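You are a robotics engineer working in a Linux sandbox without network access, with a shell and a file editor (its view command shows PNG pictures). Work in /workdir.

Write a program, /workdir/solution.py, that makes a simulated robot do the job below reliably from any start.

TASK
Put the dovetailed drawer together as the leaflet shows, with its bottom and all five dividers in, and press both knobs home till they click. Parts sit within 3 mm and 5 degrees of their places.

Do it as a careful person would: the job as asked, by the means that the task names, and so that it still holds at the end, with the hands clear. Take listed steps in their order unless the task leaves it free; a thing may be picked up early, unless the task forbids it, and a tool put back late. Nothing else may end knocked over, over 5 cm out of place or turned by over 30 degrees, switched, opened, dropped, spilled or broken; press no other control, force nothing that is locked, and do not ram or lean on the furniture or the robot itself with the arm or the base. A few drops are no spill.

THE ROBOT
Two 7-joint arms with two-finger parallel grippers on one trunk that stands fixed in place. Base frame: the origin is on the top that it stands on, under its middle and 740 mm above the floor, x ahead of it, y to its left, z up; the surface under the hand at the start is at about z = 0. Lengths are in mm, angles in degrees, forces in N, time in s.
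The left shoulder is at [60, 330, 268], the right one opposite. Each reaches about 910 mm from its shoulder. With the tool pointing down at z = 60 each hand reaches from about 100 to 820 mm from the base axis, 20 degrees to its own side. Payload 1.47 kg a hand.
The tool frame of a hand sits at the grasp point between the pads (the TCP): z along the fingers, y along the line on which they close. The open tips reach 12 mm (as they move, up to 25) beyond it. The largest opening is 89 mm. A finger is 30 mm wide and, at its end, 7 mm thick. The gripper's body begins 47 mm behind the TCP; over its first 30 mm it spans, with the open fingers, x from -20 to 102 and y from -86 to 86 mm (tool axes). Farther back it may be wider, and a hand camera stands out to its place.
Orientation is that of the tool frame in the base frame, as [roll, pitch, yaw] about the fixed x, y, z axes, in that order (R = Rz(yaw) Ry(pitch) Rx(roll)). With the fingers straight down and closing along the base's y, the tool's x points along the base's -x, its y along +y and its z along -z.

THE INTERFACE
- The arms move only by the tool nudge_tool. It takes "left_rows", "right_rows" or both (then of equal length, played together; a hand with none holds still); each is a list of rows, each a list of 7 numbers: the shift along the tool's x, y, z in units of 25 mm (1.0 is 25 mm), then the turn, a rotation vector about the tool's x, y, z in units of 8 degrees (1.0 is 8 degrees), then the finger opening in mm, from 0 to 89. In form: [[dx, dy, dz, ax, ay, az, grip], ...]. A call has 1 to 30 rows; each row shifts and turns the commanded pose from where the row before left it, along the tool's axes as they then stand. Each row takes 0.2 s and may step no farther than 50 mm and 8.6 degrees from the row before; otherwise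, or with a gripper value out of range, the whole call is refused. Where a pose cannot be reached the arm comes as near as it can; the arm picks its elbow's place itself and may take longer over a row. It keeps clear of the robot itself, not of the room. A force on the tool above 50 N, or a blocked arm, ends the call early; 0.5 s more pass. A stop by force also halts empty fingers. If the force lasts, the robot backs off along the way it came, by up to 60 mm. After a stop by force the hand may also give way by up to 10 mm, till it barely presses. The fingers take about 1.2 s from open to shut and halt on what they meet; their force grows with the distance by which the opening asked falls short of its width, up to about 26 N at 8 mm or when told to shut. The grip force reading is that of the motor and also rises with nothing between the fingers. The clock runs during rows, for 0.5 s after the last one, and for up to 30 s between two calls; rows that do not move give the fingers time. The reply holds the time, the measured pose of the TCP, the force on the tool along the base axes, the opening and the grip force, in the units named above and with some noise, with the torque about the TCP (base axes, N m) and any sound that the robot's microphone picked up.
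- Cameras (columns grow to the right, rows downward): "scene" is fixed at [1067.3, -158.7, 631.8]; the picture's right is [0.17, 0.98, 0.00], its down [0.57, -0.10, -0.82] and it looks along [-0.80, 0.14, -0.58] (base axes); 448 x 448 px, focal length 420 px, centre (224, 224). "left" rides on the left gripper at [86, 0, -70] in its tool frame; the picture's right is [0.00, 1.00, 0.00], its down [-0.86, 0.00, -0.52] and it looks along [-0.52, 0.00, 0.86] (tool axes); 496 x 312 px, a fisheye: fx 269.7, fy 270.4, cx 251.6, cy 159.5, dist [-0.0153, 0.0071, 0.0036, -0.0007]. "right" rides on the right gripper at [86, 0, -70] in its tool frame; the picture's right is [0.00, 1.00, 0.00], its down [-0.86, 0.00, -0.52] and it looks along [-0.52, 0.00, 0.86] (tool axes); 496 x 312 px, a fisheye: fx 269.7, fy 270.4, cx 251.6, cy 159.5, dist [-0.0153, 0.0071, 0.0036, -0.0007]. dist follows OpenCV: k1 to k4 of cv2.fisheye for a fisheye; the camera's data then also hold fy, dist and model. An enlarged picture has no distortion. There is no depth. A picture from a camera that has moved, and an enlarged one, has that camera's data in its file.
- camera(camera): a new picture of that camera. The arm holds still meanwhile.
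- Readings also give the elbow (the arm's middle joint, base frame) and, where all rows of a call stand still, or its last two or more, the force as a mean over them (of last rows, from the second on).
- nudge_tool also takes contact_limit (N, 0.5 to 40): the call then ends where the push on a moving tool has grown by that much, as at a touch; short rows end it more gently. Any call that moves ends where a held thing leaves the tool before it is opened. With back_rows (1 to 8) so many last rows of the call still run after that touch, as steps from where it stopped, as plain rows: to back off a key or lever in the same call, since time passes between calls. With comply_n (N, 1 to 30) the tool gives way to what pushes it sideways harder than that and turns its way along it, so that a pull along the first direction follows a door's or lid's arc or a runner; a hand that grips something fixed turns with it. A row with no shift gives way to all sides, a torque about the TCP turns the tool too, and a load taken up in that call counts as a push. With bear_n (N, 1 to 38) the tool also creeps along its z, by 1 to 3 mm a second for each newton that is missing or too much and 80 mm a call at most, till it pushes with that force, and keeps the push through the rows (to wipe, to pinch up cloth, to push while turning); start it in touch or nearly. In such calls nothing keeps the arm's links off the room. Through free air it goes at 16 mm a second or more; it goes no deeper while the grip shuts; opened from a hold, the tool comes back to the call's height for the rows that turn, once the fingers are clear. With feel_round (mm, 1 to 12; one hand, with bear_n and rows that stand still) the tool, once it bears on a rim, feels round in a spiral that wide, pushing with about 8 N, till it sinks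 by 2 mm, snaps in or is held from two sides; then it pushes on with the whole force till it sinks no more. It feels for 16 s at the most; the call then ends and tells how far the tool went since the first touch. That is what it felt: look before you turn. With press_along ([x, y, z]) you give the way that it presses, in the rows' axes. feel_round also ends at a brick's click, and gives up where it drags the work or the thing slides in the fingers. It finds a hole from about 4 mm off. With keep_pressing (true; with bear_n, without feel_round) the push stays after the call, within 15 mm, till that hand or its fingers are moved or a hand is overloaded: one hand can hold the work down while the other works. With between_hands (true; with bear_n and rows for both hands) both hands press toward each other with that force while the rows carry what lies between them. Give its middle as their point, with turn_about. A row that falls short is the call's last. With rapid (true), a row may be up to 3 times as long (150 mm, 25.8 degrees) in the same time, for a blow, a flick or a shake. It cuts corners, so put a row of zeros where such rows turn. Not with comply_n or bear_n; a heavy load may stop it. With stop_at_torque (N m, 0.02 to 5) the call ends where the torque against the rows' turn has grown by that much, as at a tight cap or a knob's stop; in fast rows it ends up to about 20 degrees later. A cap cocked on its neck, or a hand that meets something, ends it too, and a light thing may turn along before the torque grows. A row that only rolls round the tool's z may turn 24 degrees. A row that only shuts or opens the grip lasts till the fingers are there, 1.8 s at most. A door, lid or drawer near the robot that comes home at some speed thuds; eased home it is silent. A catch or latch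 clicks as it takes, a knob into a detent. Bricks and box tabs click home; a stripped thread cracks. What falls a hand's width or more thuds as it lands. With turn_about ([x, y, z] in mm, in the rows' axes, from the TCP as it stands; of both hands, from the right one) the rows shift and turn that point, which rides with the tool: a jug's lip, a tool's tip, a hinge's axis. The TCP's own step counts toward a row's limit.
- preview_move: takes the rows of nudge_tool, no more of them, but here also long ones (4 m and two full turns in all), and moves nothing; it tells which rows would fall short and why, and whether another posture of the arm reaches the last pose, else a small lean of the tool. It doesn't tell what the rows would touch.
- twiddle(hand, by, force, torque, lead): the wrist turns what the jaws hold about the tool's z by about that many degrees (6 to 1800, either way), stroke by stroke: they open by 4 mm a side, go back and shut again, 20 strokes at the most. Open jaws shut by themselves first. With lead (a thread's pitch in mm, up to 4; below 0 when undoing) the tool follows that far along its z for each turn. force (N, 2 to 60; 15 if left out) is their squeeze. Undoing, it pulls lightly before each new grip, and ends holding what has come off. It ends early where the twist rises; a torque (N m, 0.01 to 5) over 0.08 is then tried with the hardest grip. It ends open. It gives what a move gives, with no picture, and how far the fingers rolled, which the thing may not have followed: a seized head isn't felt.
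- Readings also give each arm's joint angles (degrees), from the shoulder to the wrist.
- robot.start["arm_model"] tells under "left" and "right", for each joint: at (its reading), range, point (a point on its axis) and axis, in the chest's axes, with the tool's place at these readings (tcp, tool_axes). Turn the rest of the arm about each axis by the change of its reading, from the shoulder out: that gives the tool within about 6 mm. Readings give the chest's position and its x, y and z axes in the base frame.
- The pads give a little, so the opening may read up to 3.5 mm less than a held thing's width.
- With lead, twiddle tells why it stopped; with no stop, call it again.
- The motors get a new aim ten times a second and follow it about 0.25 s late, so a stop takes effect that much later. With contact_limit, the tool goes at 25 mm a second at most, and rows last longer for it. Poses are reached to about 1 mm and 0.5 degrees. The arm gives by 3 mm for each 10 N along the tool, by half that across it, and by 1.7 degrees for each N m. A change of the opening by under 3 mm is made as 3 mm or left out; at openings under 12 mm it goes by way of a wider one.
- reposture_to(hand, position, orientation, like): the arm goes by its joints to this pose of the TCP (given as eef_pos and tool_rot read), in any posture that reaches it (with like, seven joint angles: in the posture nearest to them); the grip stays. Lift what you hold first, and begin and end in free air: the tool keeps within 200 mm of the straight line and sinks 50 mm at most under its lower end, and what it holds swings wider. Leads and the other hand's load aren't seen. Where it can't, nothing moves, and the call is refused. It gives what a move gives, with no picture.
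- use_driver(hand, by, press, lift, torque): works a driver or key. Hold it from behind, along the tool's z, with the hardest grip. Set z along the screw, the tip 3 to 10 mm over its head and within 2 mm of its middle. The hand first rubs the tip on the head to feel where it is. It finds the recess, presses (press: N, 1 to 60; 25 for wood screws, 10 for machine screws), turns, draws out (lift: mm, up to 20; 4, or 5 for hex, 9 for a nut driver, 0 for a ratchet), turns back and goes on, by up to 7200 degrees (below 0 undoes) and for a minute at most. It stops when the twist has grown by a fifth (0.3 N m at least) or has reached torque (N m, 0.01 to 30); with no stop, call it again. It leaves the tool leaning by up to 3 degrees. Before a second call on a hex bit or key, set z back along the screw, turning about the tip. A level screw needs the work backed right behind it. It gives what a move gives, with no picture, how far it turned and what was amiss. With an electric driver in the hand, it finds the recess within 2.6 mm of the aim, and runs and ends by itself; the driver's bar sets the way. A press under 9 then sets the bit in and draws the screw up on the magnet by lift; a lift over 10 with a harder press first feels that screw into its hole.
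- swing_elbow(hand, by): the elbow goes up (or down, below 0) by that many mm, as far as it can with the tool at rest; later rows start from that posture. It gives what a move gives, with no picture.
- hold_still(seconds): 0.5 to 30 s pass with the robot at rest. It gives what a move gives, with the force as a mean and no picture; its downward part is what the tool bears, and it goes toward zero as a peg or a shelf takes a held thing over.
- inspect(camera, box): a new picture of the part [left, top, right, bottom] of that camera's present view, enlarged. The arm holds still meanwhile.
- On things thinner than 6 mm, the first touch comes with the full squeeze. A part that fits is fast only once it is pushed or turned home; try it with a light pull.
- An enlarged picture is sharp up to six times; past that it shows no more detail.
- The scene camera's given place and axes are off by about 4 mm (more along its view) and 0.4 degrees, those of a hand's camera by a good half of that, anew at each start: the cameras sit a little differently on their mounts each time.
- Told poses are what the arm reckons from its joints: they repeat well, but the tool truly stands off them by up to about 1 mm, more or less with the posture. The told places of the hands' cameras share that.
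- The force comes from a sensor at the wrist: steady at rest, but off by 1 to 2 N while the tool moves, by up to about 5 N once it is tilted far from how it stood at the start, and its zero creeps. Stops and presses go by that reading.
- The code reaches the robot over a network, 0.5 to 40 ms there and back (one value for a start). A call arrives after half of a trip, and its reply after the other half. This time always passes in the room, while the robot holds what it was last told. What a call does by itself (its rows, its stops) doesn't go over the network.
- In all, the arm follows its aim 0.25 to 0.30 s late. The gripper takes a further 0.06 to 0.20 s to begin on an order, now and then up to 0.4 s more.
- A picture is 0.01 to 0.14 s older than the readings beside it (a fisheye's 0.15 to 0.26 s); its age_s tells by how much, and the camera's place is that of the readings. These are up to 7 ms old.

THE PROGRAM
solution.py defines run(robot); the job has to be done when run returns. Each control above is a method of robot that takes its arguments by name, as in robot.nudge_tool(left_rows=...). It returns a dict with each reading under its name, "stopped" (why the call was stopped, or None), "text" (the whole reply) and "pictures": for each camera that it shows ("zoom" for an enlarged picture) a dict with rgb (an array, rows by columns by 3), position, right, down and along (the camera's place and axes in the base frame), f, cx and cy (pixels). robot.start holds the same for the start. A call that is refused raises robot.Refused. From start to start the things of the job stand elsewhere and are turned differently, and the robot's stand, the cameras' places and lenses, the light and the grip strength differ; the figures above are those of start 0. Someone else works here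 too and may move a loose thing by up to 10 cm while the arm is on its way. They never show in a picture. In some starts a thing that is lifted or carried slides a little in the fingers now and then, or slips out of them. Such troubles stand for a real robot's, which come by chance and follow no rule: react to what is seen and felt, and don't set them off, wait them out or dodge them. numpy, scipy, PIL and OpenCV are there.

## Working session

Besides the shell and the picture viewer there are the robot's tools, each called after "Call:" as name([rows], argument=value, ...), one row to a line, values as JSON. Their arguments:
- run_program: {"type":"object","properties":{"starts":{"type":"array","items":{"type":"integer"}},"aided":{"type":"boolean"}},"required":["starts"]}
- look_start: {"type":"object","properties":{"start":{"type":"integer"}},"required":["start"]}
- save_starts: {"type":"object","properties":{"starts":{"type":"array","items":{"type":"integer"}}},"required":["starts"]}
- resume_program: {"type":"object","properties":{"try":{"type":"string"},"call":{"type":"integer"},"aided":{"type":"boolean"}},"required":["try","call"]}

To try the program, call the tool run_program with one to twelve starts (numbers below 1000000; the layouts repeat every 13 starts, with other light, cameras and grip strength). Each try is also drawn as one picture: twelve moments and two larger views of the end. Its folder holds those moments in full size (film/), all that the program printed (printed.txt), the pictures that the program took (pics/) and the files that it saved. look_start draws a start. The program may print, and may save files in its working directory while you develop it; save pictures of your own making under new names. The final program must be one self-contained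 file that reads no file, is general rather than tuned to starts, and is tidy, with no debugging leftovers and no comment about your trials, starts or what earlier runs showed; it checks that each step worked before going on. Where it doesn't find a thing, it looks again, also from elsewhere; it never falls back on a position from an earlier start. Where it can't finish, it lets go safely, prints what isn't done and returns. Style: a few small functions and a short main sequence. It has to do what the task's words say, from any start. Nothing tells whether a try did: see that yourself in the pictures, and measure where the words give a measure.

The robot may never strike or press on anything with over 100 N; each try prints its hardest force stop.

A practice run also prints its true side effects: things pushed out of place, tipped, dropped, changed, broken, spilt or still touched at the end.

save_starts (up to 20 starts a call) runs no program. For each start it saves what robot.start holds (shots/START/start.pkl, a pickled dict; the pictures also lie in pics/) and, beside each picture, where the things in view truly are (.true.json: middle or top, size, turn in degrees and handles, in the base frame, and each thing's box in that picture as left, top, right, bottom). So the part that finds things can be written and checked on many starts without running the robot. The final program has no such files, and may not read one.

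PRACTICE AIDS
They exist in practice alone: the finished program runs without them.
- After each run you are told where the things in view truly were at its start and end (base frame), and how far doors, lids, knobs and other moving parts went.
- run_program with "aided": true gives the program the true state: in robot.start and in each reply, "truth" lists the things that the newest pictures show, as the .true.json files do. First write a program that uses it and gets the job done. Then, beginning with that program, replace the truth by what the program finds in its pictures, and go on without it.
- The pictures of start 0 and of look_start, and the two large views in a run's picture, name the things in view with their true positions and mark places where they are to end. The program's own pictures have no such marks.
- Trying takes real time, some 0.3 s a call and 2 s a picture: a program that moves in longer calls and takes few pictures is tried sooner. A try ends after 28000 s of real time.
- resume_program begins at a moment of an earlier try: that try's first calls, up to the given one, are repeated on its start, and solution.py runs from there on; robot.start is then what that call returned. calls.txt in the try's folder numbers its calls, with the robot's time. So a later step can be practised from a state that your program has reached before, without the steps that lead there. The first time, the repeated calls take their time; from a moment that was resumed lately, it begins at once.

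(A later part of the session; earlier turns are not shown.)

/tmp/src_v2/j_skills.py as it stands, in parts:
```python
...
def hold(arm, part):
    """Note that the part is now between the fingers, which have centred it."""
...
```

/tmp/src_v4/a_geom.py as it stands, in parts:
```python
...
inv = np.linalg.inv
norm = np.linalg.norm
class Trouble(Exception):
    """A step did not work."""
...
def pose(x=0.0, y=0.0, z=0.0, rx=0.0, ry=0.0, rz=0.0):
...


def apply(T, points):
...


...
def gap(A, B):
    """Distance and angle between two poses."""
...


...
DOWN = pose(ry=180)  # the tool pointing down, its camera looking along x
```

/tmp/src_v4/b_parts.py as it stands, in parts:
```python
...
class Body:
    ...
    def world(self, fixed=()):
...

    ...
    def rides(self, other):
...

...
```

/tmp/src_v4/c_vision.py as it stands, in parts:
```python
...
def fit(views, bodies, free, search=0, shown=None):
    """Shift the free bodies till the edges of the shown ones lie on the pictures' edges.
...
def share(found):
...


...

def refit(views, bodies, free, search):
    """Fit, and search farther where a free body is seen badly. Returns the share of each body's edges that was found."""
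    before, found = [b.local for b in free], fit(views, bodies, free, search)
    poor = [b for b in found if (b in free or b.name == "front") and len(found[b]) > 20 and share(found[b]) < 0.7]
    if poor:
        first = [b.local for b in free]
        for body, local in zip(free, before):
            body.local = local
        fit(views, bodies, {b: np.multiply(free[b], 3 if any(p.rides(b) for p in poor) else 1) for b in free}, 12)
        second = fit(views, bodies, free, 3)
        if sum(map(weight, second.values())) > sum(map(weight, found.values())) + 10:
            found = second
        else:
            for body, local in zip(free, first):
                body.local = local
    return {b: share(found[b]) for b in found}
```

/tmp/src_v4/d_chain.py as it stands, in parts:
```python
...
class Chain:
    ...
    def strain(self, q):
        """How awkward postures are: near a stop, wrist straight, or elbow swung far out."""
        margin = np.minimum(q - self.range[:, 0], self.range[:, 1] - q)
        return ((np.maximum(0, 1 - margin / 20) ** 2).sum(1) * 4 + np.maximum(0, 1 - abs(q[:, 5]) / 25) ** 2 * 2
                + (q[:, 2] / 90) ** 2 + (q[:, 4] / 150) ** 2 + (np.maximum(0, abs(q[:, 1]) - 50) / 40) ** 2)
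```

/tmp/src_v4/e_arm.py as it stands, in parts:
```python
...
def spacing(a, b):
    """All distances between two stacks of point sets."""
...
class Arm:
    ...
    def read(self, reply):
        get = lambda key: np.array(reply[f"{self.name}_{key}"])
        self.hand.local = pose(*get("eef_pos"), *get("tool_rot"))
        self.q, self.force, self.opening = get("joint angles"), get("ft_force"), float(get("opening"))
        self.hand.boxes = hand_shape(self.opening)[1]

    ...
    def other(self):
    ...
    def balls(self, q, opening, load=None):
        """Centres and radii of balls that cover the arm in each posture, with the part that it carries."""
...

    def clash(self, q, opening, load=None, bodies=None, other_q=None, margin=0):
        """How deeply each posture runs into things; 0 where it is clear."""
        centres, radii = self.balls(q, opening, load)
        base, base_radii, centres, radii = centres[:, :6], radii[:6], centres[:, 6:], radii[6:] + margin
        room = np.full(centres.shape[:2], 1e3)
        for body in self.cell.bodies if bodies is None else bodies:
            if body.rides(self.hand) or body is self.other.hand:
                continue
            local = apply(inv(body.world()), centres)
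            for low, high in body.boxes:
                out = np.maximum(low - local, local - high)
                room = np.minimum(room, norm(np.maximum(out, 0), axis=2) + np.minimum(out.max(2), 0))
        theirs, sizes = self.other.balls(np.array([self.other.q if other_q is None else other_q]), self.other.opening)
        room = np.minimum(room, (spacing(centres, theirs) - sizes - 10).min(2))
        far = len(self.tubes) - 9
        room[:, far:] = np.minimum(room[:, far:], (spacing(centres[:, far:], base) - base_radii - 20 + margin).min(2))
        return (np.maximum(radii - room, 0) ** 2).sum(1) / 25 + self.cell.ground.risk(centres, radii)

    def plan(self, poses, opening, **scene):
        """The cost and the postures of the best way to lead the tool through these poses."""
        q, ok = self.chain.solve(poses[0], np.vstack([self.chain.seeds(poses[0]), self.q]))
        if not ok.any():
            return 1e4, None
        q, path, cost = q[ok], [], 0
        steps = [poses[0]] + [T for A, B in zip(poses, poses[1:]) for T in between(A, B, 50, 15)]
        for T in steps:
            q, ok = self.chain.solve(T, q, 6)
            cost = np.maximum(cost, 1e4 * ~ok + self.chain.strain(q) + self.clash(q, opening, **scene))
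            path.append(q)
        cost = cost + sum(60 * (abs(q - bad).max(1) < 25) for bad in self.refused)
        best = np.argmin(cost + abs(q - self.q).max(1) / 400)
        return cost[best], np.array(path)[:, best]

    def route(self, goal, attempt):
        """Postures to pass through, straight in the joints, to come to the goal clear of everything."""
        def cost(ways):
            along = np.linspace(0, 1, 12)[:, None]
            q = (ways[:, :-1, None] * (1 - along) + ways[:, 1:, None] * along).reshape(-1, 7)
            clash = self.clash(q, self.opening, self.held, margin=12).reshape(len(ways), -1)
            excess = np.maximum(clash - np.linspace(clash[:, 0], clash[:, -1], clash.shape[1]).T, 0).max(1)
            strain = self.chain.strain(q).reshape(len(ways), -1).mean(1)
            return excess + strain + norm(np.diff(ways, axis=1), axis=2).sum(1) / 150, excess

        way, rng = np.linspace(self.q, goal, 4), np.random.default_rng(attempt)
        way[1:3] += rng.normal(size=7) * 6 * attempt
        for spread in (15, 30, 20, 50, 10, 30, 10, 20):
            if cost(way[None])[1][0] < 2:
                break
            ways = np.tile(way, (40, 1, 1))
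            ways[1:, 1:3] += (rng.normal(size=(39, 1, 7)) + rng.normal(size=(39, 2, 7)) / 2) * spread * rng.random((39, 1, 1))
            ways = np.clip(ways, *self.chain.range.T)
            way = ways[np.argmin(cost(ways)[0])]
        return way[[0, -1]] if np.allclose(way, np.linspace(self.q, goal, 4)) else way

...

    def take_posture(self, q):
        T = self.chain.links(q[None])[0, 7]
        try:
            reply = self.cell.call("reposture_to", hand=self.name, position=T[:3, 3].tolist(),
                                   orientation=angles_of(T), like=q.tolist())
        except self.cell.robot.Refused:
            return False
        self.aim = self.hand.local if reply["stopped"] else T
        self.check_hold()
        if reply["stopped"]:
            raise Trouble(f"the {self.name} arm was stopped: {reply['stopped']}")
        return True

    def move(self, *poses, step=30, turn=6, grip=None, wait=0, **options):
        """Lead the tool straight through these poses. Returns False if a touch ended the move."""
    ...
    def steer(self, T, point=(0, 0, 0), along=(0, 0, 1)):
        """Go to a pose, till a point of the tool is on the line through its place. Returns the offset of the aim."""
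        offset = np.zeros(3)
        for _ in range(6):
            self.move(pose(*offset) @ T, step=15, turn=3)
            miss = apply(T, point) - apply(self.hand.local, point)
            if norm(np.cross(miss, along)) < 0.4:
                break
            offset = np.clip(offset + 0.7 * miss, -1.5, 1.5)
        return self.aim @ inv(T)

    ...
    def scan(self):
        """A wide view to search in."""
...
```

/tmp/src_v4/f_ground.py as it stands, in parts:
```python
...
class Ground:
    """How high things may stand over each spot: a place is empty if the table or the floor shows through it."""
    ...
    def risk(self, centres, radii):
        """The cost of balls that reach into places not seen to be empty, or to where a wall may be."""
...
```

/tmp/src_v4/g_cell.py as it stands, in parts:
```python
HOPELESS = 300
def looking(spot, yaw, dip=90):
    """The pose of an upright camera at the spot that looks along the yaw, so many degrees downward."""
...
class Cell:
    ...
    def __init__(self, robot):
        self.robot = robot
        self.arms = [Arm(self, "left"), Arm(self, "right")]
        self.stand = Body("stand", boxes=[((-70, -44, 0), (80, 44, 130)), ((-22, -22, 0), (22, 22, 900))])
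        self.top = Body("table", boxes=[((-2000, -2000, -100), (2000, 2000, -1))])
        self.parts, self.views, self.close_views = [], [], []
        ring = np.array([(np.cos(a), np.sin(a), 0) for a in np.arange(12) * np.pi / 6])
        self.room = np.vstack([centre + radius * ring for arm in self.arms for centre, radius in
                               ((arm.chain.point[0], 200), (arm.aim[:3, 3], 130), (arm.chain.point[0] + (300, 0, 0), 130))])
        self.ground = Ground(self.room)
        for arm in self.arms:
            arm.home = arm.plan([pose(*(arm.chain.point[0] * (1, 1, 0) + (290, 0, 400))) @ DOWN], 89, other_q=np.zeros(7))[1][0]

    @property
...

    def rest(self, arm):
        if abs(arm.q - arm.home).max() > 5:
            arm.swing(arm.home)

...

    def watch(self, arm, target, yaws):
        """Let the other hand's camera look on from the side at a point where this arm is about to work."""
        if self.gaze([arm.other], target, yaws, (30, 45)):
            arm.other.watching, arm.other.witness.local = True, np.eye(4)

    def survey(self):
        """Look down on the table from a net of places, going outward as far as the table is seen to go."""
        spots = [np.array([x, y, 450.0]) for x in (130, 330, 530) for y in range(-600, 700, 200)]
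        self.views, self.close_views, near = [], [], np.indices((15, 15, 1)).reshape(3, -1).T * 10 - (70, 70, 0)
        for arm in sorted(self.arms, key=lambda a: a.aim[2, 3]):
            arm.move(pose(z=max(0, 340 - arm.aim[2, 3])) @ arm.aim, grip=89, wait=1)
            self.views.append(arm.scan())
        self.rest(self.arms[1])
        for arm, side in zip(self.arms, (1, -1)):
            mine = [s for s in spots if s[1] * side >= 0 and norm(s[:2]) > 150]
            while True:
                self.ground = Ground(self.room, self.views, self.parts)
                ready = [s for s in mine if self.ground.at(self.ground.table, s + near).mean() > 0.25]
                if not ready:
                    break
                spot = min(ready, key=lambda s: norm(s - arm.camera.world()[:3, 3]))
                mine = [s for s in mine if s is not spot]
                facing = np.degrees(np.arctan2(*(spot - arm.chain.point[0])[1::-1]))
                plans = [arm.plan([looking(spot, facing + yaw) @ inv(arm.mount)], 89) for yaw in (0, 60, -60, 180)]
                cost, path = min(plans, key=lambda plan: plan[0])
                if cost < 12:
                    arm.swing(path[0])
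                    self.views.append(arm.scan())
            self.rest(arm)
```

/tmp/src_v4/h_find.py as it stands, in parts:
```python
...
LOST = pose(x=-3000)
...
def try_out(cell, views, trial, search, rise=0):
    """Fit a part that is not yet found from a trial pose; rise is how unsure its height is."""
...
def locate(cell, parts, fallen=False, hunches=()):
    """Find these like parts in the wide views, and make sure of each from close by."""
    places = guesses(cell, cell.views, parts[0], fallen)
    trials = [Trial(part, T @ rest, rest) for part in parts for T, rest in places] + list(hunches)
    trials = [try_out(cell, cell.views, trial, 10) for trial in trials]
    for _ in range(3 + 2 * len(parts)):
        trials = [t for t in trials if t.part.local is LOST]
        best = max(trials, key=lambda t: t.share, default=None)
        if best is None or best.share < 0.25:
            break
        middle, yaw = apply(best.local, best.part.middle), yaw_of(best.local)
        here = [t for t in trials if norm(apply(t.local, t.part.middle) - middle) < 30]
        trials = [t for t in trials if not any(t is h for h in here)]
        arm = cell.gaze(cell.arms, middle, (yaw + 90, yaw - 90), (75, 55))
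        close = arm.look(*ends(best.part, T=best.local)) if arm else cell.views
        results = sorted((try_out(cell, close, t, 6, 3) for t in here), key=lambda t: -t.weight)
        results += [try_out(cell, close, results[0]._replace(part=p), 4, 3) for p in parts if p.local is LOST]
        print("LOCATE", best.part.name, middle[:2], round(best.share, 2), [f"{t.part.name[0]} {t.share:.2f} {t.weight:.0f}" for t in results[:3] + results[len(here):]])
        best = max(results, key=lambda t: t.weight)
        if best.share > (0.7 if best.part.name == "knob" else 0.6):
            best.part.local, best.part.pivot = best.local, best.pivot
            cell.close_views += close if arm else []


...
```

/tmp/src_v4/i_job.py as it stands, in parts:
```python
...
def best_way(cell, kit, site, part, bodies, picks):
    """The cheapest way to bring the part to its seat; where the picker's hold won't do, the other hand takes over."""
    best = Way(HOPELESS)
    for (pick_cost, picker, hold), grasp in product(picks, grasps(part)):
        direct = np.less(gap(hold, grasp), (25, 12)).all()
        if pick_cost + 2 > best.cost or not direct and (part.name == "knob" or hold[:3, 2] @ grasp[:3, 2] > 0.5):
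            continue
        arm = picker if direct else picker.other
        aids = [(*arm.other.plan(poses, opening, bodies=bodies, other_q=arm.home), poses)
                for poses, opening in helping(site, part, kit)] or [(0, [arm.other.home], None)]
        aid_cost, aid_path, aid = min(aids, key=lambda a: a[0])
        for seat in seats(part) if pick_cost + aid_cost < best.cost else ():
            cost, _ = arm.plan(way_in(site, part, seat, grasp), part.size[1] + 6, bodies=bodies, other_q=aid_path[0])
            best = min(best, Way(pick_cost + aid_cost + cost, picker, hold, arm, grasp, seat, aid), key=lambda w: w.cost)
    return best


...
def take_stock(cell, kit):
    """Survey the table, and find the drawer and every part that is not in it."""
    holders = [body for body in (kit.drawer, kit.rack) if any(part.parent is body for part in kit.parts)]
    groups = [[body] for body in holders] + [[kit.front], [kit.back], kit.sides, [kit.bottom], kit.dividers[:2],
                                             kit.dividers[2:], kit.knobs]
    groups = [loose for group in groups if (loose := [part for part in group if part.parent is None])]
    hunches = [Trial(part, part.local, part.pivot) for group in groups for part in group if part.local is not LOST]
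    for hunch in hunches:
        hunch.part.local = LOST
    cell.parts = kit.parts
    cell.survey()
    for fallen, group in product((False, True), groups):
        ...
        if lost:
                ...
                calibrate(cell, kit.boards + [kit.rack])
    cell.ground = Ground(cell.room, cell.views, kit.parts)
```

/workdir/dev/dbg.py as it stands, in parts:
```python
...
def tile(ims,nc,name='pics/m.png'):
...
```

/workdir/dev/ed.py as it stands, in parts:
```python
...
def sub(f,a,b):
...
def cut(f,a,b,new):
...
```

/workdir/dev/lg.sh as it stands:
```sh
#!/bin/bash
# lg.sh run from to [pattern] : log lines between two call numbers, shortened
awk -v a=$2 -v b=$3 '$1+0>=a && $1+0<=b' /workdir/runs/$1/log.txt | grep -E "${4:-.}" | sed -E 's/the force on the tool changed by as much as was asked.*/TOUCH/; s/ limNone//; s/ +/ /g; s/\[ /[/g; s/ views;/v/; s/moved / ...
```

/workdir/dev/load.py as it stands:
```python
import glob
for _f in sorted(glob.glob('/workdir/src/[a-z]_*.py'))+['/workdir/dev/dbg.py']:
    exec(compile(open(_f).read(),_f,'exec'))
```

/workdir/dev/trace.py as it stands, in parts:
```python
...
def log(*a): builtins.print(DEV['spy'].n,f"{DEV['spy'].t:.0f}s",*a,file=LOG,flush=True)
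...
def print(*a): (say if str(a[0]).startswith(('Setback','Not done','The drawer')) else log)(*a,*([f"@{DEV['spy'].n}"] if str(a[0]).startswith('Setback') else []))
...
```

```bash
cd /workdir; ls runs | tail -8; grep -n ">> set_knob\|>> press_knob" runs/027_start41/log.txt | head; grep -E "LEFT knob|KNOB|PROUD knob|Setback" runs/027_start41/log.txt | cut -c1-200 | head -30; cat dev/ref.py
```

```text
025_start27
026_start28
027_start39
027_start40
027_start41
027_start42
027_start43
027_start44
1040:937 1089s >> set_knob knob
1248:1045 1192s >> press_knob knob
1400:1213 1535s >> set_knob knob
2167:1408 1744s >> set_knob knob
2171:1408 1744s >> set_knob knob
2370:1680 2269s >> set_knob knob
2538:1907 2709s >> set_knob knob
2670:2098 3079s >> set_knob knob
2835:2322 3532s >> set_knob knob
786 941s Setback: the left arm is refused its way. @786
985 1145s LEFT knob 10.6 [-0.7 -2.4  0.8]
991 1147s LEFT knob 10.7 [  0.3 -10.6  -0.4   0.2 -10.8  -0.4   0.3 -10.6  -0.3   0.2 -10.8  -0.4]
992 1150s LEFT knob 8.4 [-0.3 -2.4  1. ]
998 1152s LEFT knob 10.1 [  0.1 -10.1  -0.2   0.1 -10.2  -0.2   0.1 -10.1  -0.1   0.2 -10.2  -0. ]
999 1156s LEFT knob 4.2 [-0.6 -2.6  0.6]
1005 1158s LEFT knob 4.6 [ 0.2 -4.5  0.2  0.1 -4.7  0.1  0.1 -4.5  0.2  0.  -4.7  0.2]
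1030 1178s LEFT knob 8.7 [-0.4 -2.6  0.5]
1036 1180s LEFT knob 9.0 [ 0.  -8.9 -0.1  0.1 -9.  -0.1  0.  -8.9 -0.1  0.1 -9.  -0. ]
1037 1186s LEFT knob -2.5 [ 0.3 -0.6  0.1]
1043 1188s LEFT knob 1.6 [ 0.6 -1.4  0.6  0.6 -1.8  0.5  0.6 -1.4  0.8  0.5 -1.8  0.7]
1064 1222s KNOB 24 snap [-6.8 -0.   0.1] [-0.4 -2.1  0.8] [ 0.9 -1.9  2.2]
1070 1228s Setback: the knob is not in its seat. @1070
1275 1608s LEFT knob 10.0 [-0.8 -2.6  0.6]
1281 1610s LEFT knob 20.3 [ -0.1 -18.   -1.2   0.1 -22.3  -1.6  -0.7 -18.2   0.7  -0.5 -22.6   0.3]
1282 1617s LEFT knob 18.5 [-0.7 -2.6  0.8]
1288 1619s LEFT knob 20.5 [  0.4 -18.1  -1.8   0.6 -22.6  -2.2  -0.2 -18.3   0.2  -0.  -22.9  -0.3]
1289 1629s LEFT knob 5.7 [-0.6 -2.6  0.4]
1295 1631s LEFT knob 20.7 [  2.9 -16.8  -4.5   3.4 -23.9  -5.6   1.9 -17.4  -1.4   2.4 -24.5  -2.6]
1320 1659s LEFT knob 13.6 [-0.9 -2.3  0.3]
1326 1661s LEFT knob 21.2 [ -5.3 -21.1   2.   -4.8 -21.1   2.4  -4.1 -21.2   3.1  -3.6 -21.3   3.6]
1327 1665s LEFT knob 20.2 [-0.7 -2.3  0.3]
1333 1667s LEFT knob 20.6 [ -4.8 -20.4   2.3  -4.4 -20.7   2.7  -3.6 -20.5   3.6  -3.2 -20.9   4. ]
1334 1671s LEFT knob 21.0 [-0.8 -2.5  0.2]
1340 1673s LEFT knob 22.3 [ -4.7 -21.1   3.6  -4.6 -23.1   3.6  -3.8 -21.4   5.6  -3.6 -23.4   5.6]
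1378 1710s LEFT knob 15.6 [-0.6 -1.8  0.9]
1384 1712s LEFT knob 18.4 [ -0.3 -17.3   4.1   0.1 -19.5   4.2  -0.5 -17.3   5.   -0.2 -19.5   5.2]
1385 1717s LEFT knob 17.0 [-0.7 -1.9  1. ]
1391 1719s LEFT knob 17.0 [  1.2 -15.    2.5   1.6 -18.8   2.5   0.9 -15.2   4.3   1.2 -19.    4.2]
1392 1723s LEFT knob 17.3 [-0.2 -1.3  2.4]
import os; os.environ['OPENBLAS_NUM_THREADS']='1'
exec(open('/workdir/dev/load.py').read()); exec(open('/workdir/dev/fake.py').read())
import re
np.set_printoptions(precision=0,suppress=True,linewidth=200)
for d in sys.argv[1:]:
    D='/workdir/runs/'+d; c=Cell(Fake(pickle.load(open(D+'/start.pkl','rb')))); A={a.name[0]:a for a in c.arms}; seen=set(); last={}
    for l in open(D+'/log.txt'):
        m=re.search(r'(repos|nudge) ([lr]) .*pos \[(.*?)\] rot \[(.*?)\]',l)
        if m: last[m[2]]=pose(*map(float,m[3].split()),*map(float,m[4].split()))
        if 'REFUSED reposture' not in l: continue
        g,q=[np.array(x.split(),float) for x in re.findall(r'\[(.*?)\]',l)]
        h=min(A,key=lambda h:norm(A[h].chain.links(q[None])[0,7,:3,3]-last[h][:3,3]) if h in last else 1e9); a=A[h]
        key=(h,tuple(np.round(g/6)))
        if key in seen: continue
        seen.add(key)
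        oq=a.other.chain.solve(last[a.other.name[0]],a.other.home[None])[0]
        P=np.linspace(q,g,12); C,R=a.balls(P,14); O,S=a.other.balls(oq,14)
        oth=(spacing(C[:,6:],O)-S-R[6:,None]).min((1,2))
        pole=(np.hypot(C[...,0],C[...,1])-22-R).min(1)
        far=len(a.tubes)-3
        own=(spacing(C[:,far:],C[:,:6])-R[:6]-R[far:,None]).min((1,2))
        print(d[-2:],l.split()[0],h,g,'tcp',a.chain.links(g[None])[0,7,:3,3],'other',last[a.other.name[0]][:3,3],'| oth',np.array([oth[0],oth.min(),oth[-1]]),'pole',np.array([pole[0],pole.min(),pole[-1]]),'own',np.array([own[0],own.min(),own[-1]]))
```

```bash
cd /workdir; W=230 dev/lg.sh 027_start41 983 1070 "nudge|LEFT|KNOB|Setb|>>" | sed -E 's/rot \[[^]]*\] //' | head -60
```

```text
983 1142s nudge l n1 pos [305.4 84.3 46.8] F [-0.7 -2.7 0.7] M [0.41, -0.09, 0.02] o 24.4 
984 1143s nudge l n1 pos [305.6 84.2 47.9] F [-0.7 -2.5 0.7] M [0.39, -0.09, 0.03] o 24.4 
985 1145s nudge l n25 lim3 pos [305.7 80.1 47.7] F [-0.7 -2.4 0.8] M [0.35, -0.09, 0.02] o 24.4 @ 8 (left hand): TOUCH
985 1145s LEFT knob 10.6 [-0.7 -2.4 0.8]
991 1147s LEFT knob 10.7 [0.3 -10.6 -0.4 0.2 -10.8 -0.4 0.3 -10.6 -0.3 0.2 -10.8 -0.4]
992 1150s nudge l n18 lim3 pos [305.1 78. 47.9] F [-0.3 -2.4 1. ] M [0.37, -0.05, 0.01] o 24.4 @ 5 (left hand): TOUCH
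992 1150s LEFT knob 8.4 [-0.3 -2.4 1. ]
998 1152s LEFT knob 10.1 [0.1 -10.1 -0.2 0.1 -10.2 -0.2 0.1 -10.1 -0.1 0.2 -10.2 -0. ]
999 1156s nudge l n17 lim3 pos [304.9 72.2 48.1] F [-0.6 -2.6 0.6] M [0.39, -0.08, 0.02] o 24.4 @ 10 (left hand): TOUCH
999 1156s LEFT knob 4.2 [-0.6 -2.6 0.6]
1005 1158s LEFT knob 4.6 [0.2 -4.5 0.2 0.1 -4.7 0.1 0.1 -4.5 0.2 0. -4.7 0.2]
1006 1161s nudge l n3 pos [304.6 83. 47.8] F [-0.7 -2.6 0.5] M [0.39, -0.09, 0.02] o 24.4 
1013 1166s nudge l n1 pos [306. 83.7 47.5] F [-0.7 -2.7 0.6] M [0.4, -0.09, 0.02] o 24.4 
1014 1166s nudge l n1 pos [305.8 82.5 48.4] F [-0.6 -2.6 0.6] M [0.39, -0.07, 0.02] o 24.4 
1015 1167s nudge l n1 pos [304.8 82.7 48.7] F [-0.7 -2.6 0.6] M [0.39, -0.09, 0.02] o 24.4 
1016 1168s nudge l n1 pos [304.8 82.7 48.7] F [-0.7 -2.5 0.5] M [0.37, -0.09, 0.02] o 24.4 
1017 1169s nudge l n1 pos [304.8 82.7 48.7] F [-0.7 -2.6 0.5] M [0.38, -0.1, 0.03] o 24.4 
1018 1169s nudge l n1 pos [306.2 83.4 47.3] F [-0.7 -2.8 0.4] M [0.41, -0.09, 0.02] o 24.4 
1025 1173s nudge l n1 pos [306.1 83.3 47.4] F [-0.6 -2.7 0.5] M [0.39, -0.07, 0.02] o 24.4 
1026 1174s nudge l n1 pos [304.8 83.1 48.6] F [-0.6 -2.5 0.6] M [0.39, -0.08, 0.02] o 24.4 
1027 1174s nudge l n1 pos [305.8 82.6 48.4] F [-0.6 -2.6 0.5] M [0.4, -0.08, 0.02] o 24.4 
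1028 1175s nudge l n1 pos [305.5 82.7 47. ] F [-0.5 -2.6 0.6] M [0.4, -0.06, 0.02] o 24.4 
1029 1176s nudge l n1 pos [305.6 82.6 48.2] F [-0.6 -2.6 0.7] M [0.39, -0.08, 0.02] o 24.4 
1030 1178s nudge l n25 lim3 pos [305. 76.4 47.9] F [-0.4 -2.6 0.5] M [0.36, -0.07, 0.02] o 24.4 @ 10 (left hand): TOUCH
1030 1178s LEFT knob 8.7 [-0.4 -2.6 0.5]
1036 1180s LEFT knob 9.0 [0. -8.9 -0.1 0.1 -9. -0.1 0. -8.9 -0.1 0.1 -9. -0. ]
1037 1186s nudge l n17 lim3 pos [304.8 65.1 49. ] F [0.3 -0.6 0.1] M [0.37, -0.09, 0.03] o 24.4 
1037 1186s LEFT knob -2.5 [0.3 -0.6 0.1]
1043 1188s LEFT knob 1.6 [0.6 -1.4 0.6 0.6 -1.8 0.5 0.6 -1.4 0.8 0.5 -1.8 0.7]
1044 1191s nudge l n1 pos [304.7 65.1 49.7] F [-0.7 -2.4 0.6] M [0.36, -0.08, 0.01] o 36.4 
1045 1192s nudge l n5 pos [304.4 90.3 159.6] F [-0.6 -2.5 0.7] M [0.37, -0.07, 0.01] o 36.4 
1045 1192s >> press_knob knob
1046 1194s nudge l n1 pos [304.9 90.3 159.4] F [-0.6 -2.5 0.7] M [0.38, -0.08, 0.01] o 0.0 
1047 1195s nudge r n1 pos [416.9 81.1 160.7] F [0.4 0.4 1.8] M [0.01, -0.1, 0.04] o 0.0 
1055 1206s nudge r n3 pos [299.5 -128. 102.3] F [0.8 0.5 1.4] M [-0.07, 0.13, 0.02] o 0.0 
1056 1209s nudge r n15 lim6 pos [299. -127.1 42.5] F [1.3 0.5 1.3] M [-0.07, 0.2, 0.01] o 0.0 
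1057 1210s nudge r n1 pos [299.3 -124.2 42.3] F [0.9 0.3 1.3] M [-0.1, 0.14, 0.01] o 0.0 
1063 1217s nudge l n4 pos [306.8 95.5 46.7] F [-0.4 -2.3 0.5] M [0.34, -0.05, 0.0] o 0.0 
1064 1222s nudge l n27 lim24 pos [306.4 74.9 46.5] F [-0.4 -2.1 0.8] M [0.34, -0.06, -0.01] o 0.0 @ 24 (left hand): TOUCH
1064 1222s KNOB 24 snap [-6.8 -0. 0.1] [-0.4 -2.1 0.8] [0.9 -1.9 2.2]
1065 1224s nudge l n6 pos [307.4 95.9 46.5] F [-0.4 -2.6 0.7] M [0.37, -0.05, 0.0] o 0.0 
1066 1225s nudge r n6 pos [298.2 -134.2 172.1] F [0.9 1. 1. ] M [-0.12, 0.15, 0.01] o 0.0 
1067 1226s nudge l n3 pos [305.8 96.4 117.1] F [-0.4 -2.5 0.5] M [0.37, -0.06, 0.0] o 0.0 
1070 1228s Setback: the knob is not in its seat. @1070
1070 1228s >> stand_clear
```

```bash
cd /workdir; cat > /tmp/e5a.py <<'EOF'
exec(open('/workdir/dev/ed.py').read())
D,E,G='src/d_chain.py','src/e_arm.py','src/g_cell.py'
sub(D,"""        return ((np.maximum(0, 1 - margin / 20) ** 2).sum(1) * 4 + np.maximum(0, 1 - abs(q[:, 5]) / 25) ** 2 * 2
""","""        stops = 4 * np.maximum(0, 1 - margin / 20) ** 2 + np.maximum(0, 5 - margin) ** 2
        return (stops.sum(1) + np.maximum(0, 1 - abs(q[:, 5]) / 25) ** 2 * 2
""")
sub(E,"""        self.q, self.force, self.opening = get("joint angles"), get("ft_force"), float(get("opening"))
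""","""        self.q, self.opening = get("joint angles"), float(get("opening"))
        self.force, self.torque = get("ft_force"), 1000 * get("ft_torque")
""")
cut(E,"    def clash(","    def plan(",'''    def clash(self, q, opening, load=None, bodies=None, other_q=None, margin=0):
        """How deeply each posture runs into things, or comes near the robot itself; 0 where it is clear."""
        centres, radii = self.balls(q, opening, load)
        base, base_radii, centres, radii = centres[:, :6], radii[:6], centres[:, 6:], radii[6:]
        room = np.full(centres.shape[:2], 1e3)
        for body in self.cell.bodies if bodies is None else bodies:
            if body.rides(self.hand) or body is self.other.hand:
                continue
            local = apply(inv(body.world()), centres)
            for low, high in body.boxes:
                out = np.maximum(low - local, local - high)
                room = np.minimum(room, norm(np.maximum(out, 0), axis=2) + np.minimum(out.max(2), 0))
        theirs, sizes = self.other.balls(np.array([self.other.q if other_q is None else other_q]), self.other.opening)
        own, far = np.minimum((spacing(centres, theirs) - sizes - 52).min(2), norm(centres[..., :2], axis=2) - 55), len(self.tubes) - 9
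        own[:, far:] = np.minimum(own[:, far:], (spacing(centres[:, far:], base) - base_radii - 35).min(2))
        return ((np.maximum(radii + margin - room, 0) ** 2).sum(1) / 25 + np.maximum(radii - own, 0).max(1) ** 2 / 4
                + self.cell.ground.risk(centres, radii + margin))

''')
cut(E,"    def route(","    def take_posture(",'''    def route(self, goal, attempt=0):
        """Postures to pass through, straight in the joints, to come to the goal clear of everything; or None."""
        def cost(ways):
            along = np.linspace(0, 1, 12)[:, None]
            q = (ways[:, :-1, None] * (1 - along) + ways[:, 1:, None] * along).reshape(-1, 7)
            clash = self.clash(q, self.opening, self.held, margin=12).reshape(len(ways), -1)
            excess = np.maximum(clash - np.linspace(clash[:, 0], clash[:, -1], clash.shape[1]).T, 0).max(1)
            strain = self.chain.strain(q).reshape(len(ways), -1).mean(1)
            return excess + strain + norm(np.diff(ways, axis=1), axis=2).sum(1) / 150, excess

        way, rng = np.linspace(self.q, goal, 4), np.random.default_rng(attempt)
        way[1:3] += (self.home - way[1:3] + rng.normal(size=7) * 10) * attempt / 2
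        for spread in (15, 30, 20, 50, 10, 30, 10, 20):
            if cost(way[None])[1][0] < 2:
                break
            ways = np.tile(way, (40, 1, 1))
            ways[1:, 1:3] += (rng.normal(size=(39, 1, 7)) + rng.normal(size=(39, 2, 7)) / 2) * spread * rng.random((39, 1, 1))
            ways = np.clip(ways, *self.chain.range.T)
            way = ways[np.argmin(cost(ways)[0])]
        if cost(way[None])[1][0] < 25 * (1 + attempt):
            return way[[0, -1]] if np.allclose(way, np.linspace(self.q, goal, 4)) else way

    def swing(self, goal):
        """Go by the joints to a posture; where the robot refuses a leg, try another route. Returns whether it got there."""
        self.watching = False
        for attempt in range(3):
            way, leg = self.route(goal, attempt), 30 if attempt else 70
            if way is not None and all(self.take_posture(q) for a, b in zip(way, way[1:])
                                       for q in np.linspace(a, b, int(abs(b - a).max() // leg) + 2)[1:]):
                return True
        self.refused = self.refused[-3:] + [goal]
        return False

''')
sub(E,"""        for _ in range(6):
            self.move(pose(*offset) @ T, step=15, turn=3)
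            miss = apply(T, point) - apply(self.hand.local, point)
            if norm(np.cross(miss, along)) < 0.4:
                break
            offset = np.clip(offset + 0.7 * miss, -1.5, 1.5)
""","""        for tolerance in (0.4, 0.5, 0.6, 0.7, 0.8, 0.8):
            self.move(pose(*offset) @ T, step=15, turn=3)
            miss = apply(T, point) - apply(self.hand.local, point)
            if norm(np.cross(miss, along)) < tolerance:
                break
            offset = np.clip(offset + 0.5 * miss, -1.5, 1.5)
""")
sub(G,"""        for arm in self.arms:
            arm.home = arm.plan([pose(*(arm.chain.point[0] * (1, 1, 0) + (290, 0, 400))) @ DOWN], 89, other_q=np.zeros(7))[1][0]
""","""        self.choose_homes([(0, 290, 400)])
""")
cut(G,"    def rest(","    def watch(",'''    def choose_homes(self, places):
        """Give each arm its resting posture: at the first clear one of these (angle outward, reach, height) from its shoulder."""
        for arm, side in zip(self.arms, (1, -1)):
            for angle, reach, height in places:
                T = pose(*arm.chain.point[0, :2], height, rz=side * angle) @ pose(reach) @ DOWN
                cost, path = arm.plan([T], 89, other_q=np.zeros(7), margin=40)
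                if cost < 3:
                    break
            arm.home = path[0]

    def rest(self, arm):
        if abs(arm.q - arm.home).max() > 5 and not arm.swing(arm.home):
            raise Trouble(f"the {arm.name} arm finds no way back")

    def go(self, arm, poses, opening, alone=True):
        """Swing an arm to the last of these poses, in a posture from which it can go back through them all."""
        if alone and not arm.other.held:
            self.rest(arm.other)
        for _ in range(3):
            cost, path = arm.plan(poses, opening)
            if cost < HOPELESS and arm.swing(path[-1]):
                return
        raise Trouble(f"the {arm.name} arm finds no clear way")

    def gaze(self, arms, target, yaws, dips):
        """Bring the camera of one of these arms to look at a point, best along these yaws. Returns that arm, or None."""
        best = 15, None, None
        for off, dip, distance, roll in product((0, 25, -25, 50, -50), dips, (260, 340), (180, 0)):
            loss = abs(off) / 15 + (dip != dips[0]) + (distance - 260) / 60
            for arm, yaw in product(arms, yaws) if loss + 1 < best[0] else ():
                camera = looking(target, yaw + off, dip) @ pose(z=-distance, rz=roll) @ pose(rx=-8)
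                cost, path = arm.plan([camera @ inv(arm.mount)], 0, margin=20, other_q=None if arm.other.held else arm.other.home)
                if cost + loss < best[0] and (not arm.other.held or arm.route(path[0]) is not None):
                    best = cost + loss, arm, path[0]
        _, arm, posture = best
        if arm:
            if not arm.other.held:
                self.rest(arm.other)
            arm.move(grip=0, wait=1)
            return arm if arm.swing(posture) else None

''')
sub(G,"""                if cost < 12:
                    arm.swing(path[0])
                    self.views.append(arm.scan())
""","""                if cost < 12 and arm.swing(path[0]):
                    self.views.append(arm.scan())
""")
I,H,C,J='src/i_job.py','src/h_find.py','src/c_vision.py','src/j_hands.py'
sub(I,"""        direct = np.less(gap(hold, grasp), (25, 12)).all()
        if pick_cost + 2 > best.cost or not direct and (part.name == "knob" or hold[:3, 2] @ grasp[:3, 2] > 0.5):
            continue
        arm = picker if direct else picker.other
""","""        direct = np.less(gap(hold, grasp), (40, 40) if picker.held else (25, 12)).all()
        if pick_cost + 2 > best.cost or not direct and (part.name == "knob" or hold[:3, 2] @ grasp[:3, 2] > 0.5):
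            continue
        arm, grasp = (picker, hold) if direct else (picker.other, grasp)
""")
sub(I,"""    cell.ground = Ground(cell.room, cell.views, kit.parts)
""","""    cell.ground = Ground(cell.room, cell.views, kit.parts)
    cell.choose_homes([(70, 290, 400), (45, 290, 400), (45, 220, 450), (25, 220, 450), (0, 220, 450), (0, 290, 400)])
""")
sub(H,"""        results += [try_out(cell, close, results[0]._replace(part=p), 4, 3) for p in parts if p.local is LOST]
""","""        best = results[0]
        results += [try_out(cell, close, best._replace(part=p), 4, 3) for p in parts if p.local is LOST]
        results += [try_out(cell, close, best._replace(local=pose(x, y) @ best.local), 6, 3)
                    for x, y in product((-9, 0, 9), repeat=2) if 0.4 < best.share < 0.75]
""")
cut(C,"def refit(",None,'''def untwist(views, bodies, part):
    """Find a part that has turned far between the fingers."""
    best, start = (0.7, part.local), part.local
    for angle in (7, -7, 14, -14, 21, -21, 28, -28, 35, -35, 42, -42):
        part.local = start @ inv(part.pivot) @ pose(ry=angle) @ part.pivot
        best = max(best, (share(fit(views, bodies, {part: (3, 1, 3, 0.3, 3, 0.3)}, 8)[part]), part.local), key=lambda b: b[0])
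    part.local = best[1]


def refit(views, bodies, free, search, held=None):
    """Fit, and search farther where a free body is seen badly. Returns the share of each body's edges that was found."""
    before, found = [b.local for b in free], fit(views, bodies, free, search)
    poor = [b for b in found if (b in free or b.name == "front") and len(found[b]) > 20 and share(found[b]) < 0.7]
    if poor:
        first = [b.local for b in free]
        for body, local in zip(free, before):
            body.local = local
        if held in poor:
            untwist(views, bodies, held)
        fit(views, bodies, {b: np.multiply(free[b], 3 if any(p.rides(b) for p in poor) else 1) for b in free}, 12)
        second = fit(views, bodies, free, 3)
        if sum(map(weight, second.values())) > sum(map(weight, found.values())) + 10:
            found = second
        else:
            for body, local in zip(free, first):
                body.local = local
    return {b: share(found[b]) for b in found}


''')
EOF
python3 /tmp/e5a.py; diff -rq src /tmp/src_v4
```

```text
Files src/c_vision.py and /tmp/src_v4/c_vision.py differ
Files src/d_chain.py and /tmp/src_v4/d_chain.py differ
Files src/e_arm.py and /tmp/src_v4/e_arm.py differ
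Files src/g_cell.py and /tmp/src_v4/g_cell.py differ
Files src/h_find.py and /tmp/src_v4/h_find.py differ
Files src/i_job.py and /tmp/src_v4/i_job.py differ
```

```bash
cd /workdir; python3 - <<'EOF'
import re,glob,collections
import numpy as np
# shares of held parts in earlier fits
d=collections.defaultdict(list)
for f in glob.glob('runs/02[0-7]_start*/log.txt'):
    L=open(f).read().split('\n'); held=None
    for i,l in enumerate(L):
        if 'FIT#' in l and 'drawer:' in l:
            names=re.findall(r'; ([a-z ]+): moved',l); last=names[-1]
            if last in('drawer','witness'): continue
            j=i+1; sh=[]
            while j<len(L) and re.match(r'\d+ \d+s {5,}[a-z]',L[j]):
                m=re.match(r'\d+ \d+s +([a-z ]+) (\d\.\d\d)',L[j]); 
                if m and m[1]==last: sh.append(float(m[2]))
                j+=1
            if sh: d[last].append(min(sh))
for k,v in d.items(): print(k,len(v),np.percentile(v,[0,2,5,10,25,50]).round(2))
EOF
```

```text
left side 53 [0.45 0.45 0.47 0.59 0.81 0.85]
right side 78 [0.73 0.73 0.75 0.79 0.81 0.87]
bottom 177 [0.09 0.14 0.18 0.22 0.32 0.57]
back 31 [0.42 0.56 0.66 0.67 0.69 0.7 ]
long divider 73 [0.12 0.12 0.15 0.17 0.44 0.53]
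short divider 136 [0.14 0.16 0.21 0.32 0.73 0.83]
knob 105 [0.   0.05 0.22 0.24 0.44 0.6 ]
```

```bash
cd /workdir; for r in 41 42 40; do echo $r; awk '$1+0<1045' runs/027_start$r/log.txt | grep -E "^[0-9]+ [0-9]+s (>> (drop_in|slide|set_knob)|FIT#.*drawer:|  +(bottom|long divider|short divider|knob) [01]\.|LEFT .*\]$)" | python3 -c "
import sys,re
held=None;out=[];cur=None
for l in sys.stdin:
    m=re.search(r'>> \w+ (.*)',l)
    if m: held=m[1].strip(); out.append('\n'+held+':'); continue
    if 'FIT#' in l:
        if cur: out.append(cur[-1] if cur else '')
        cur=[]; n=l.split()[0]; continue
    m=re.match(r'\d+ \d+s +([a-z ]+) (\d\.\d\d)',l)
    if m and m[1]==held and cur is not None: cur.append(m[2])
print(' '.join(out)[:1500])
"; done
```

```text
41

left side: 
right side: 
bottom: 0.91 0.63 0.89 0.85 0.96 0.89 0.88 0.89 0.93 0.95 0.94 0.95 
back: 1.00 
long divider: 0.96 0.96 0.85 0.81 0.82 0.88 0.95 
long divider: 0.99 0.99 0.88 0.87 0.86 0.89 0.94 
short divider: 0.99 0.86 0.87 0.86 0.93 
short divider: 0.98 
short divider: 0.97 0.86 0.80 0.82 0.89 0.92 
short divider: 0.97 0.91 0.81 0.83 0.82 0.83 
knob: 0.95 0.90 0.92 0.93 0.92 0.82 0.75 0.70 0.71 0.81 0.79 0.76
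42

left side: 
left side: 
right side: 
bottom: 0.96 0.84 0.78 0.88 0.88 0.86 0.92 1.00 0.32 0.67 0.67 
back: 1.00 
long divider: 0.99 1.00 0.85 0.91 0.58 0.58 0.62 0.48 0.45 0.46 0.32 0.44 0.43 0.48 0.49 0.49 0.48 0.47 0.47 0.33 0.47 0.46 0.31 0.44 0.44 0.46 0.45 0.49 0.52 0.53 
long divider: 1.00 1.00 0.89 0.90 0.89 0.84 0.84 0.82 0.62 0.62 0.62 
short divider: 0.95 1.00 0.87 0.85 0.82 0.84 0.86 0.86 0.87 0.85 0.86 0.85 0.82 
short divider: 0.86
40

left side: 
right side: 
bottom: 0.84 0.88 0.91 0.86 0.91 0.94 0.92 0.90 0.38 0.51 0.53 0.39 0.38 0.36 0.34 0.36 0.36 0.38 0.39 0.38 0.46 0.50 
bottom: 0.47 0.52 0.56 0.54 0.59 0.57 0.60 0.37 0.37 0.36 0.31 0.39 0.38 0.25 0.47 0.47 0.23 0.36 
bottom:
```

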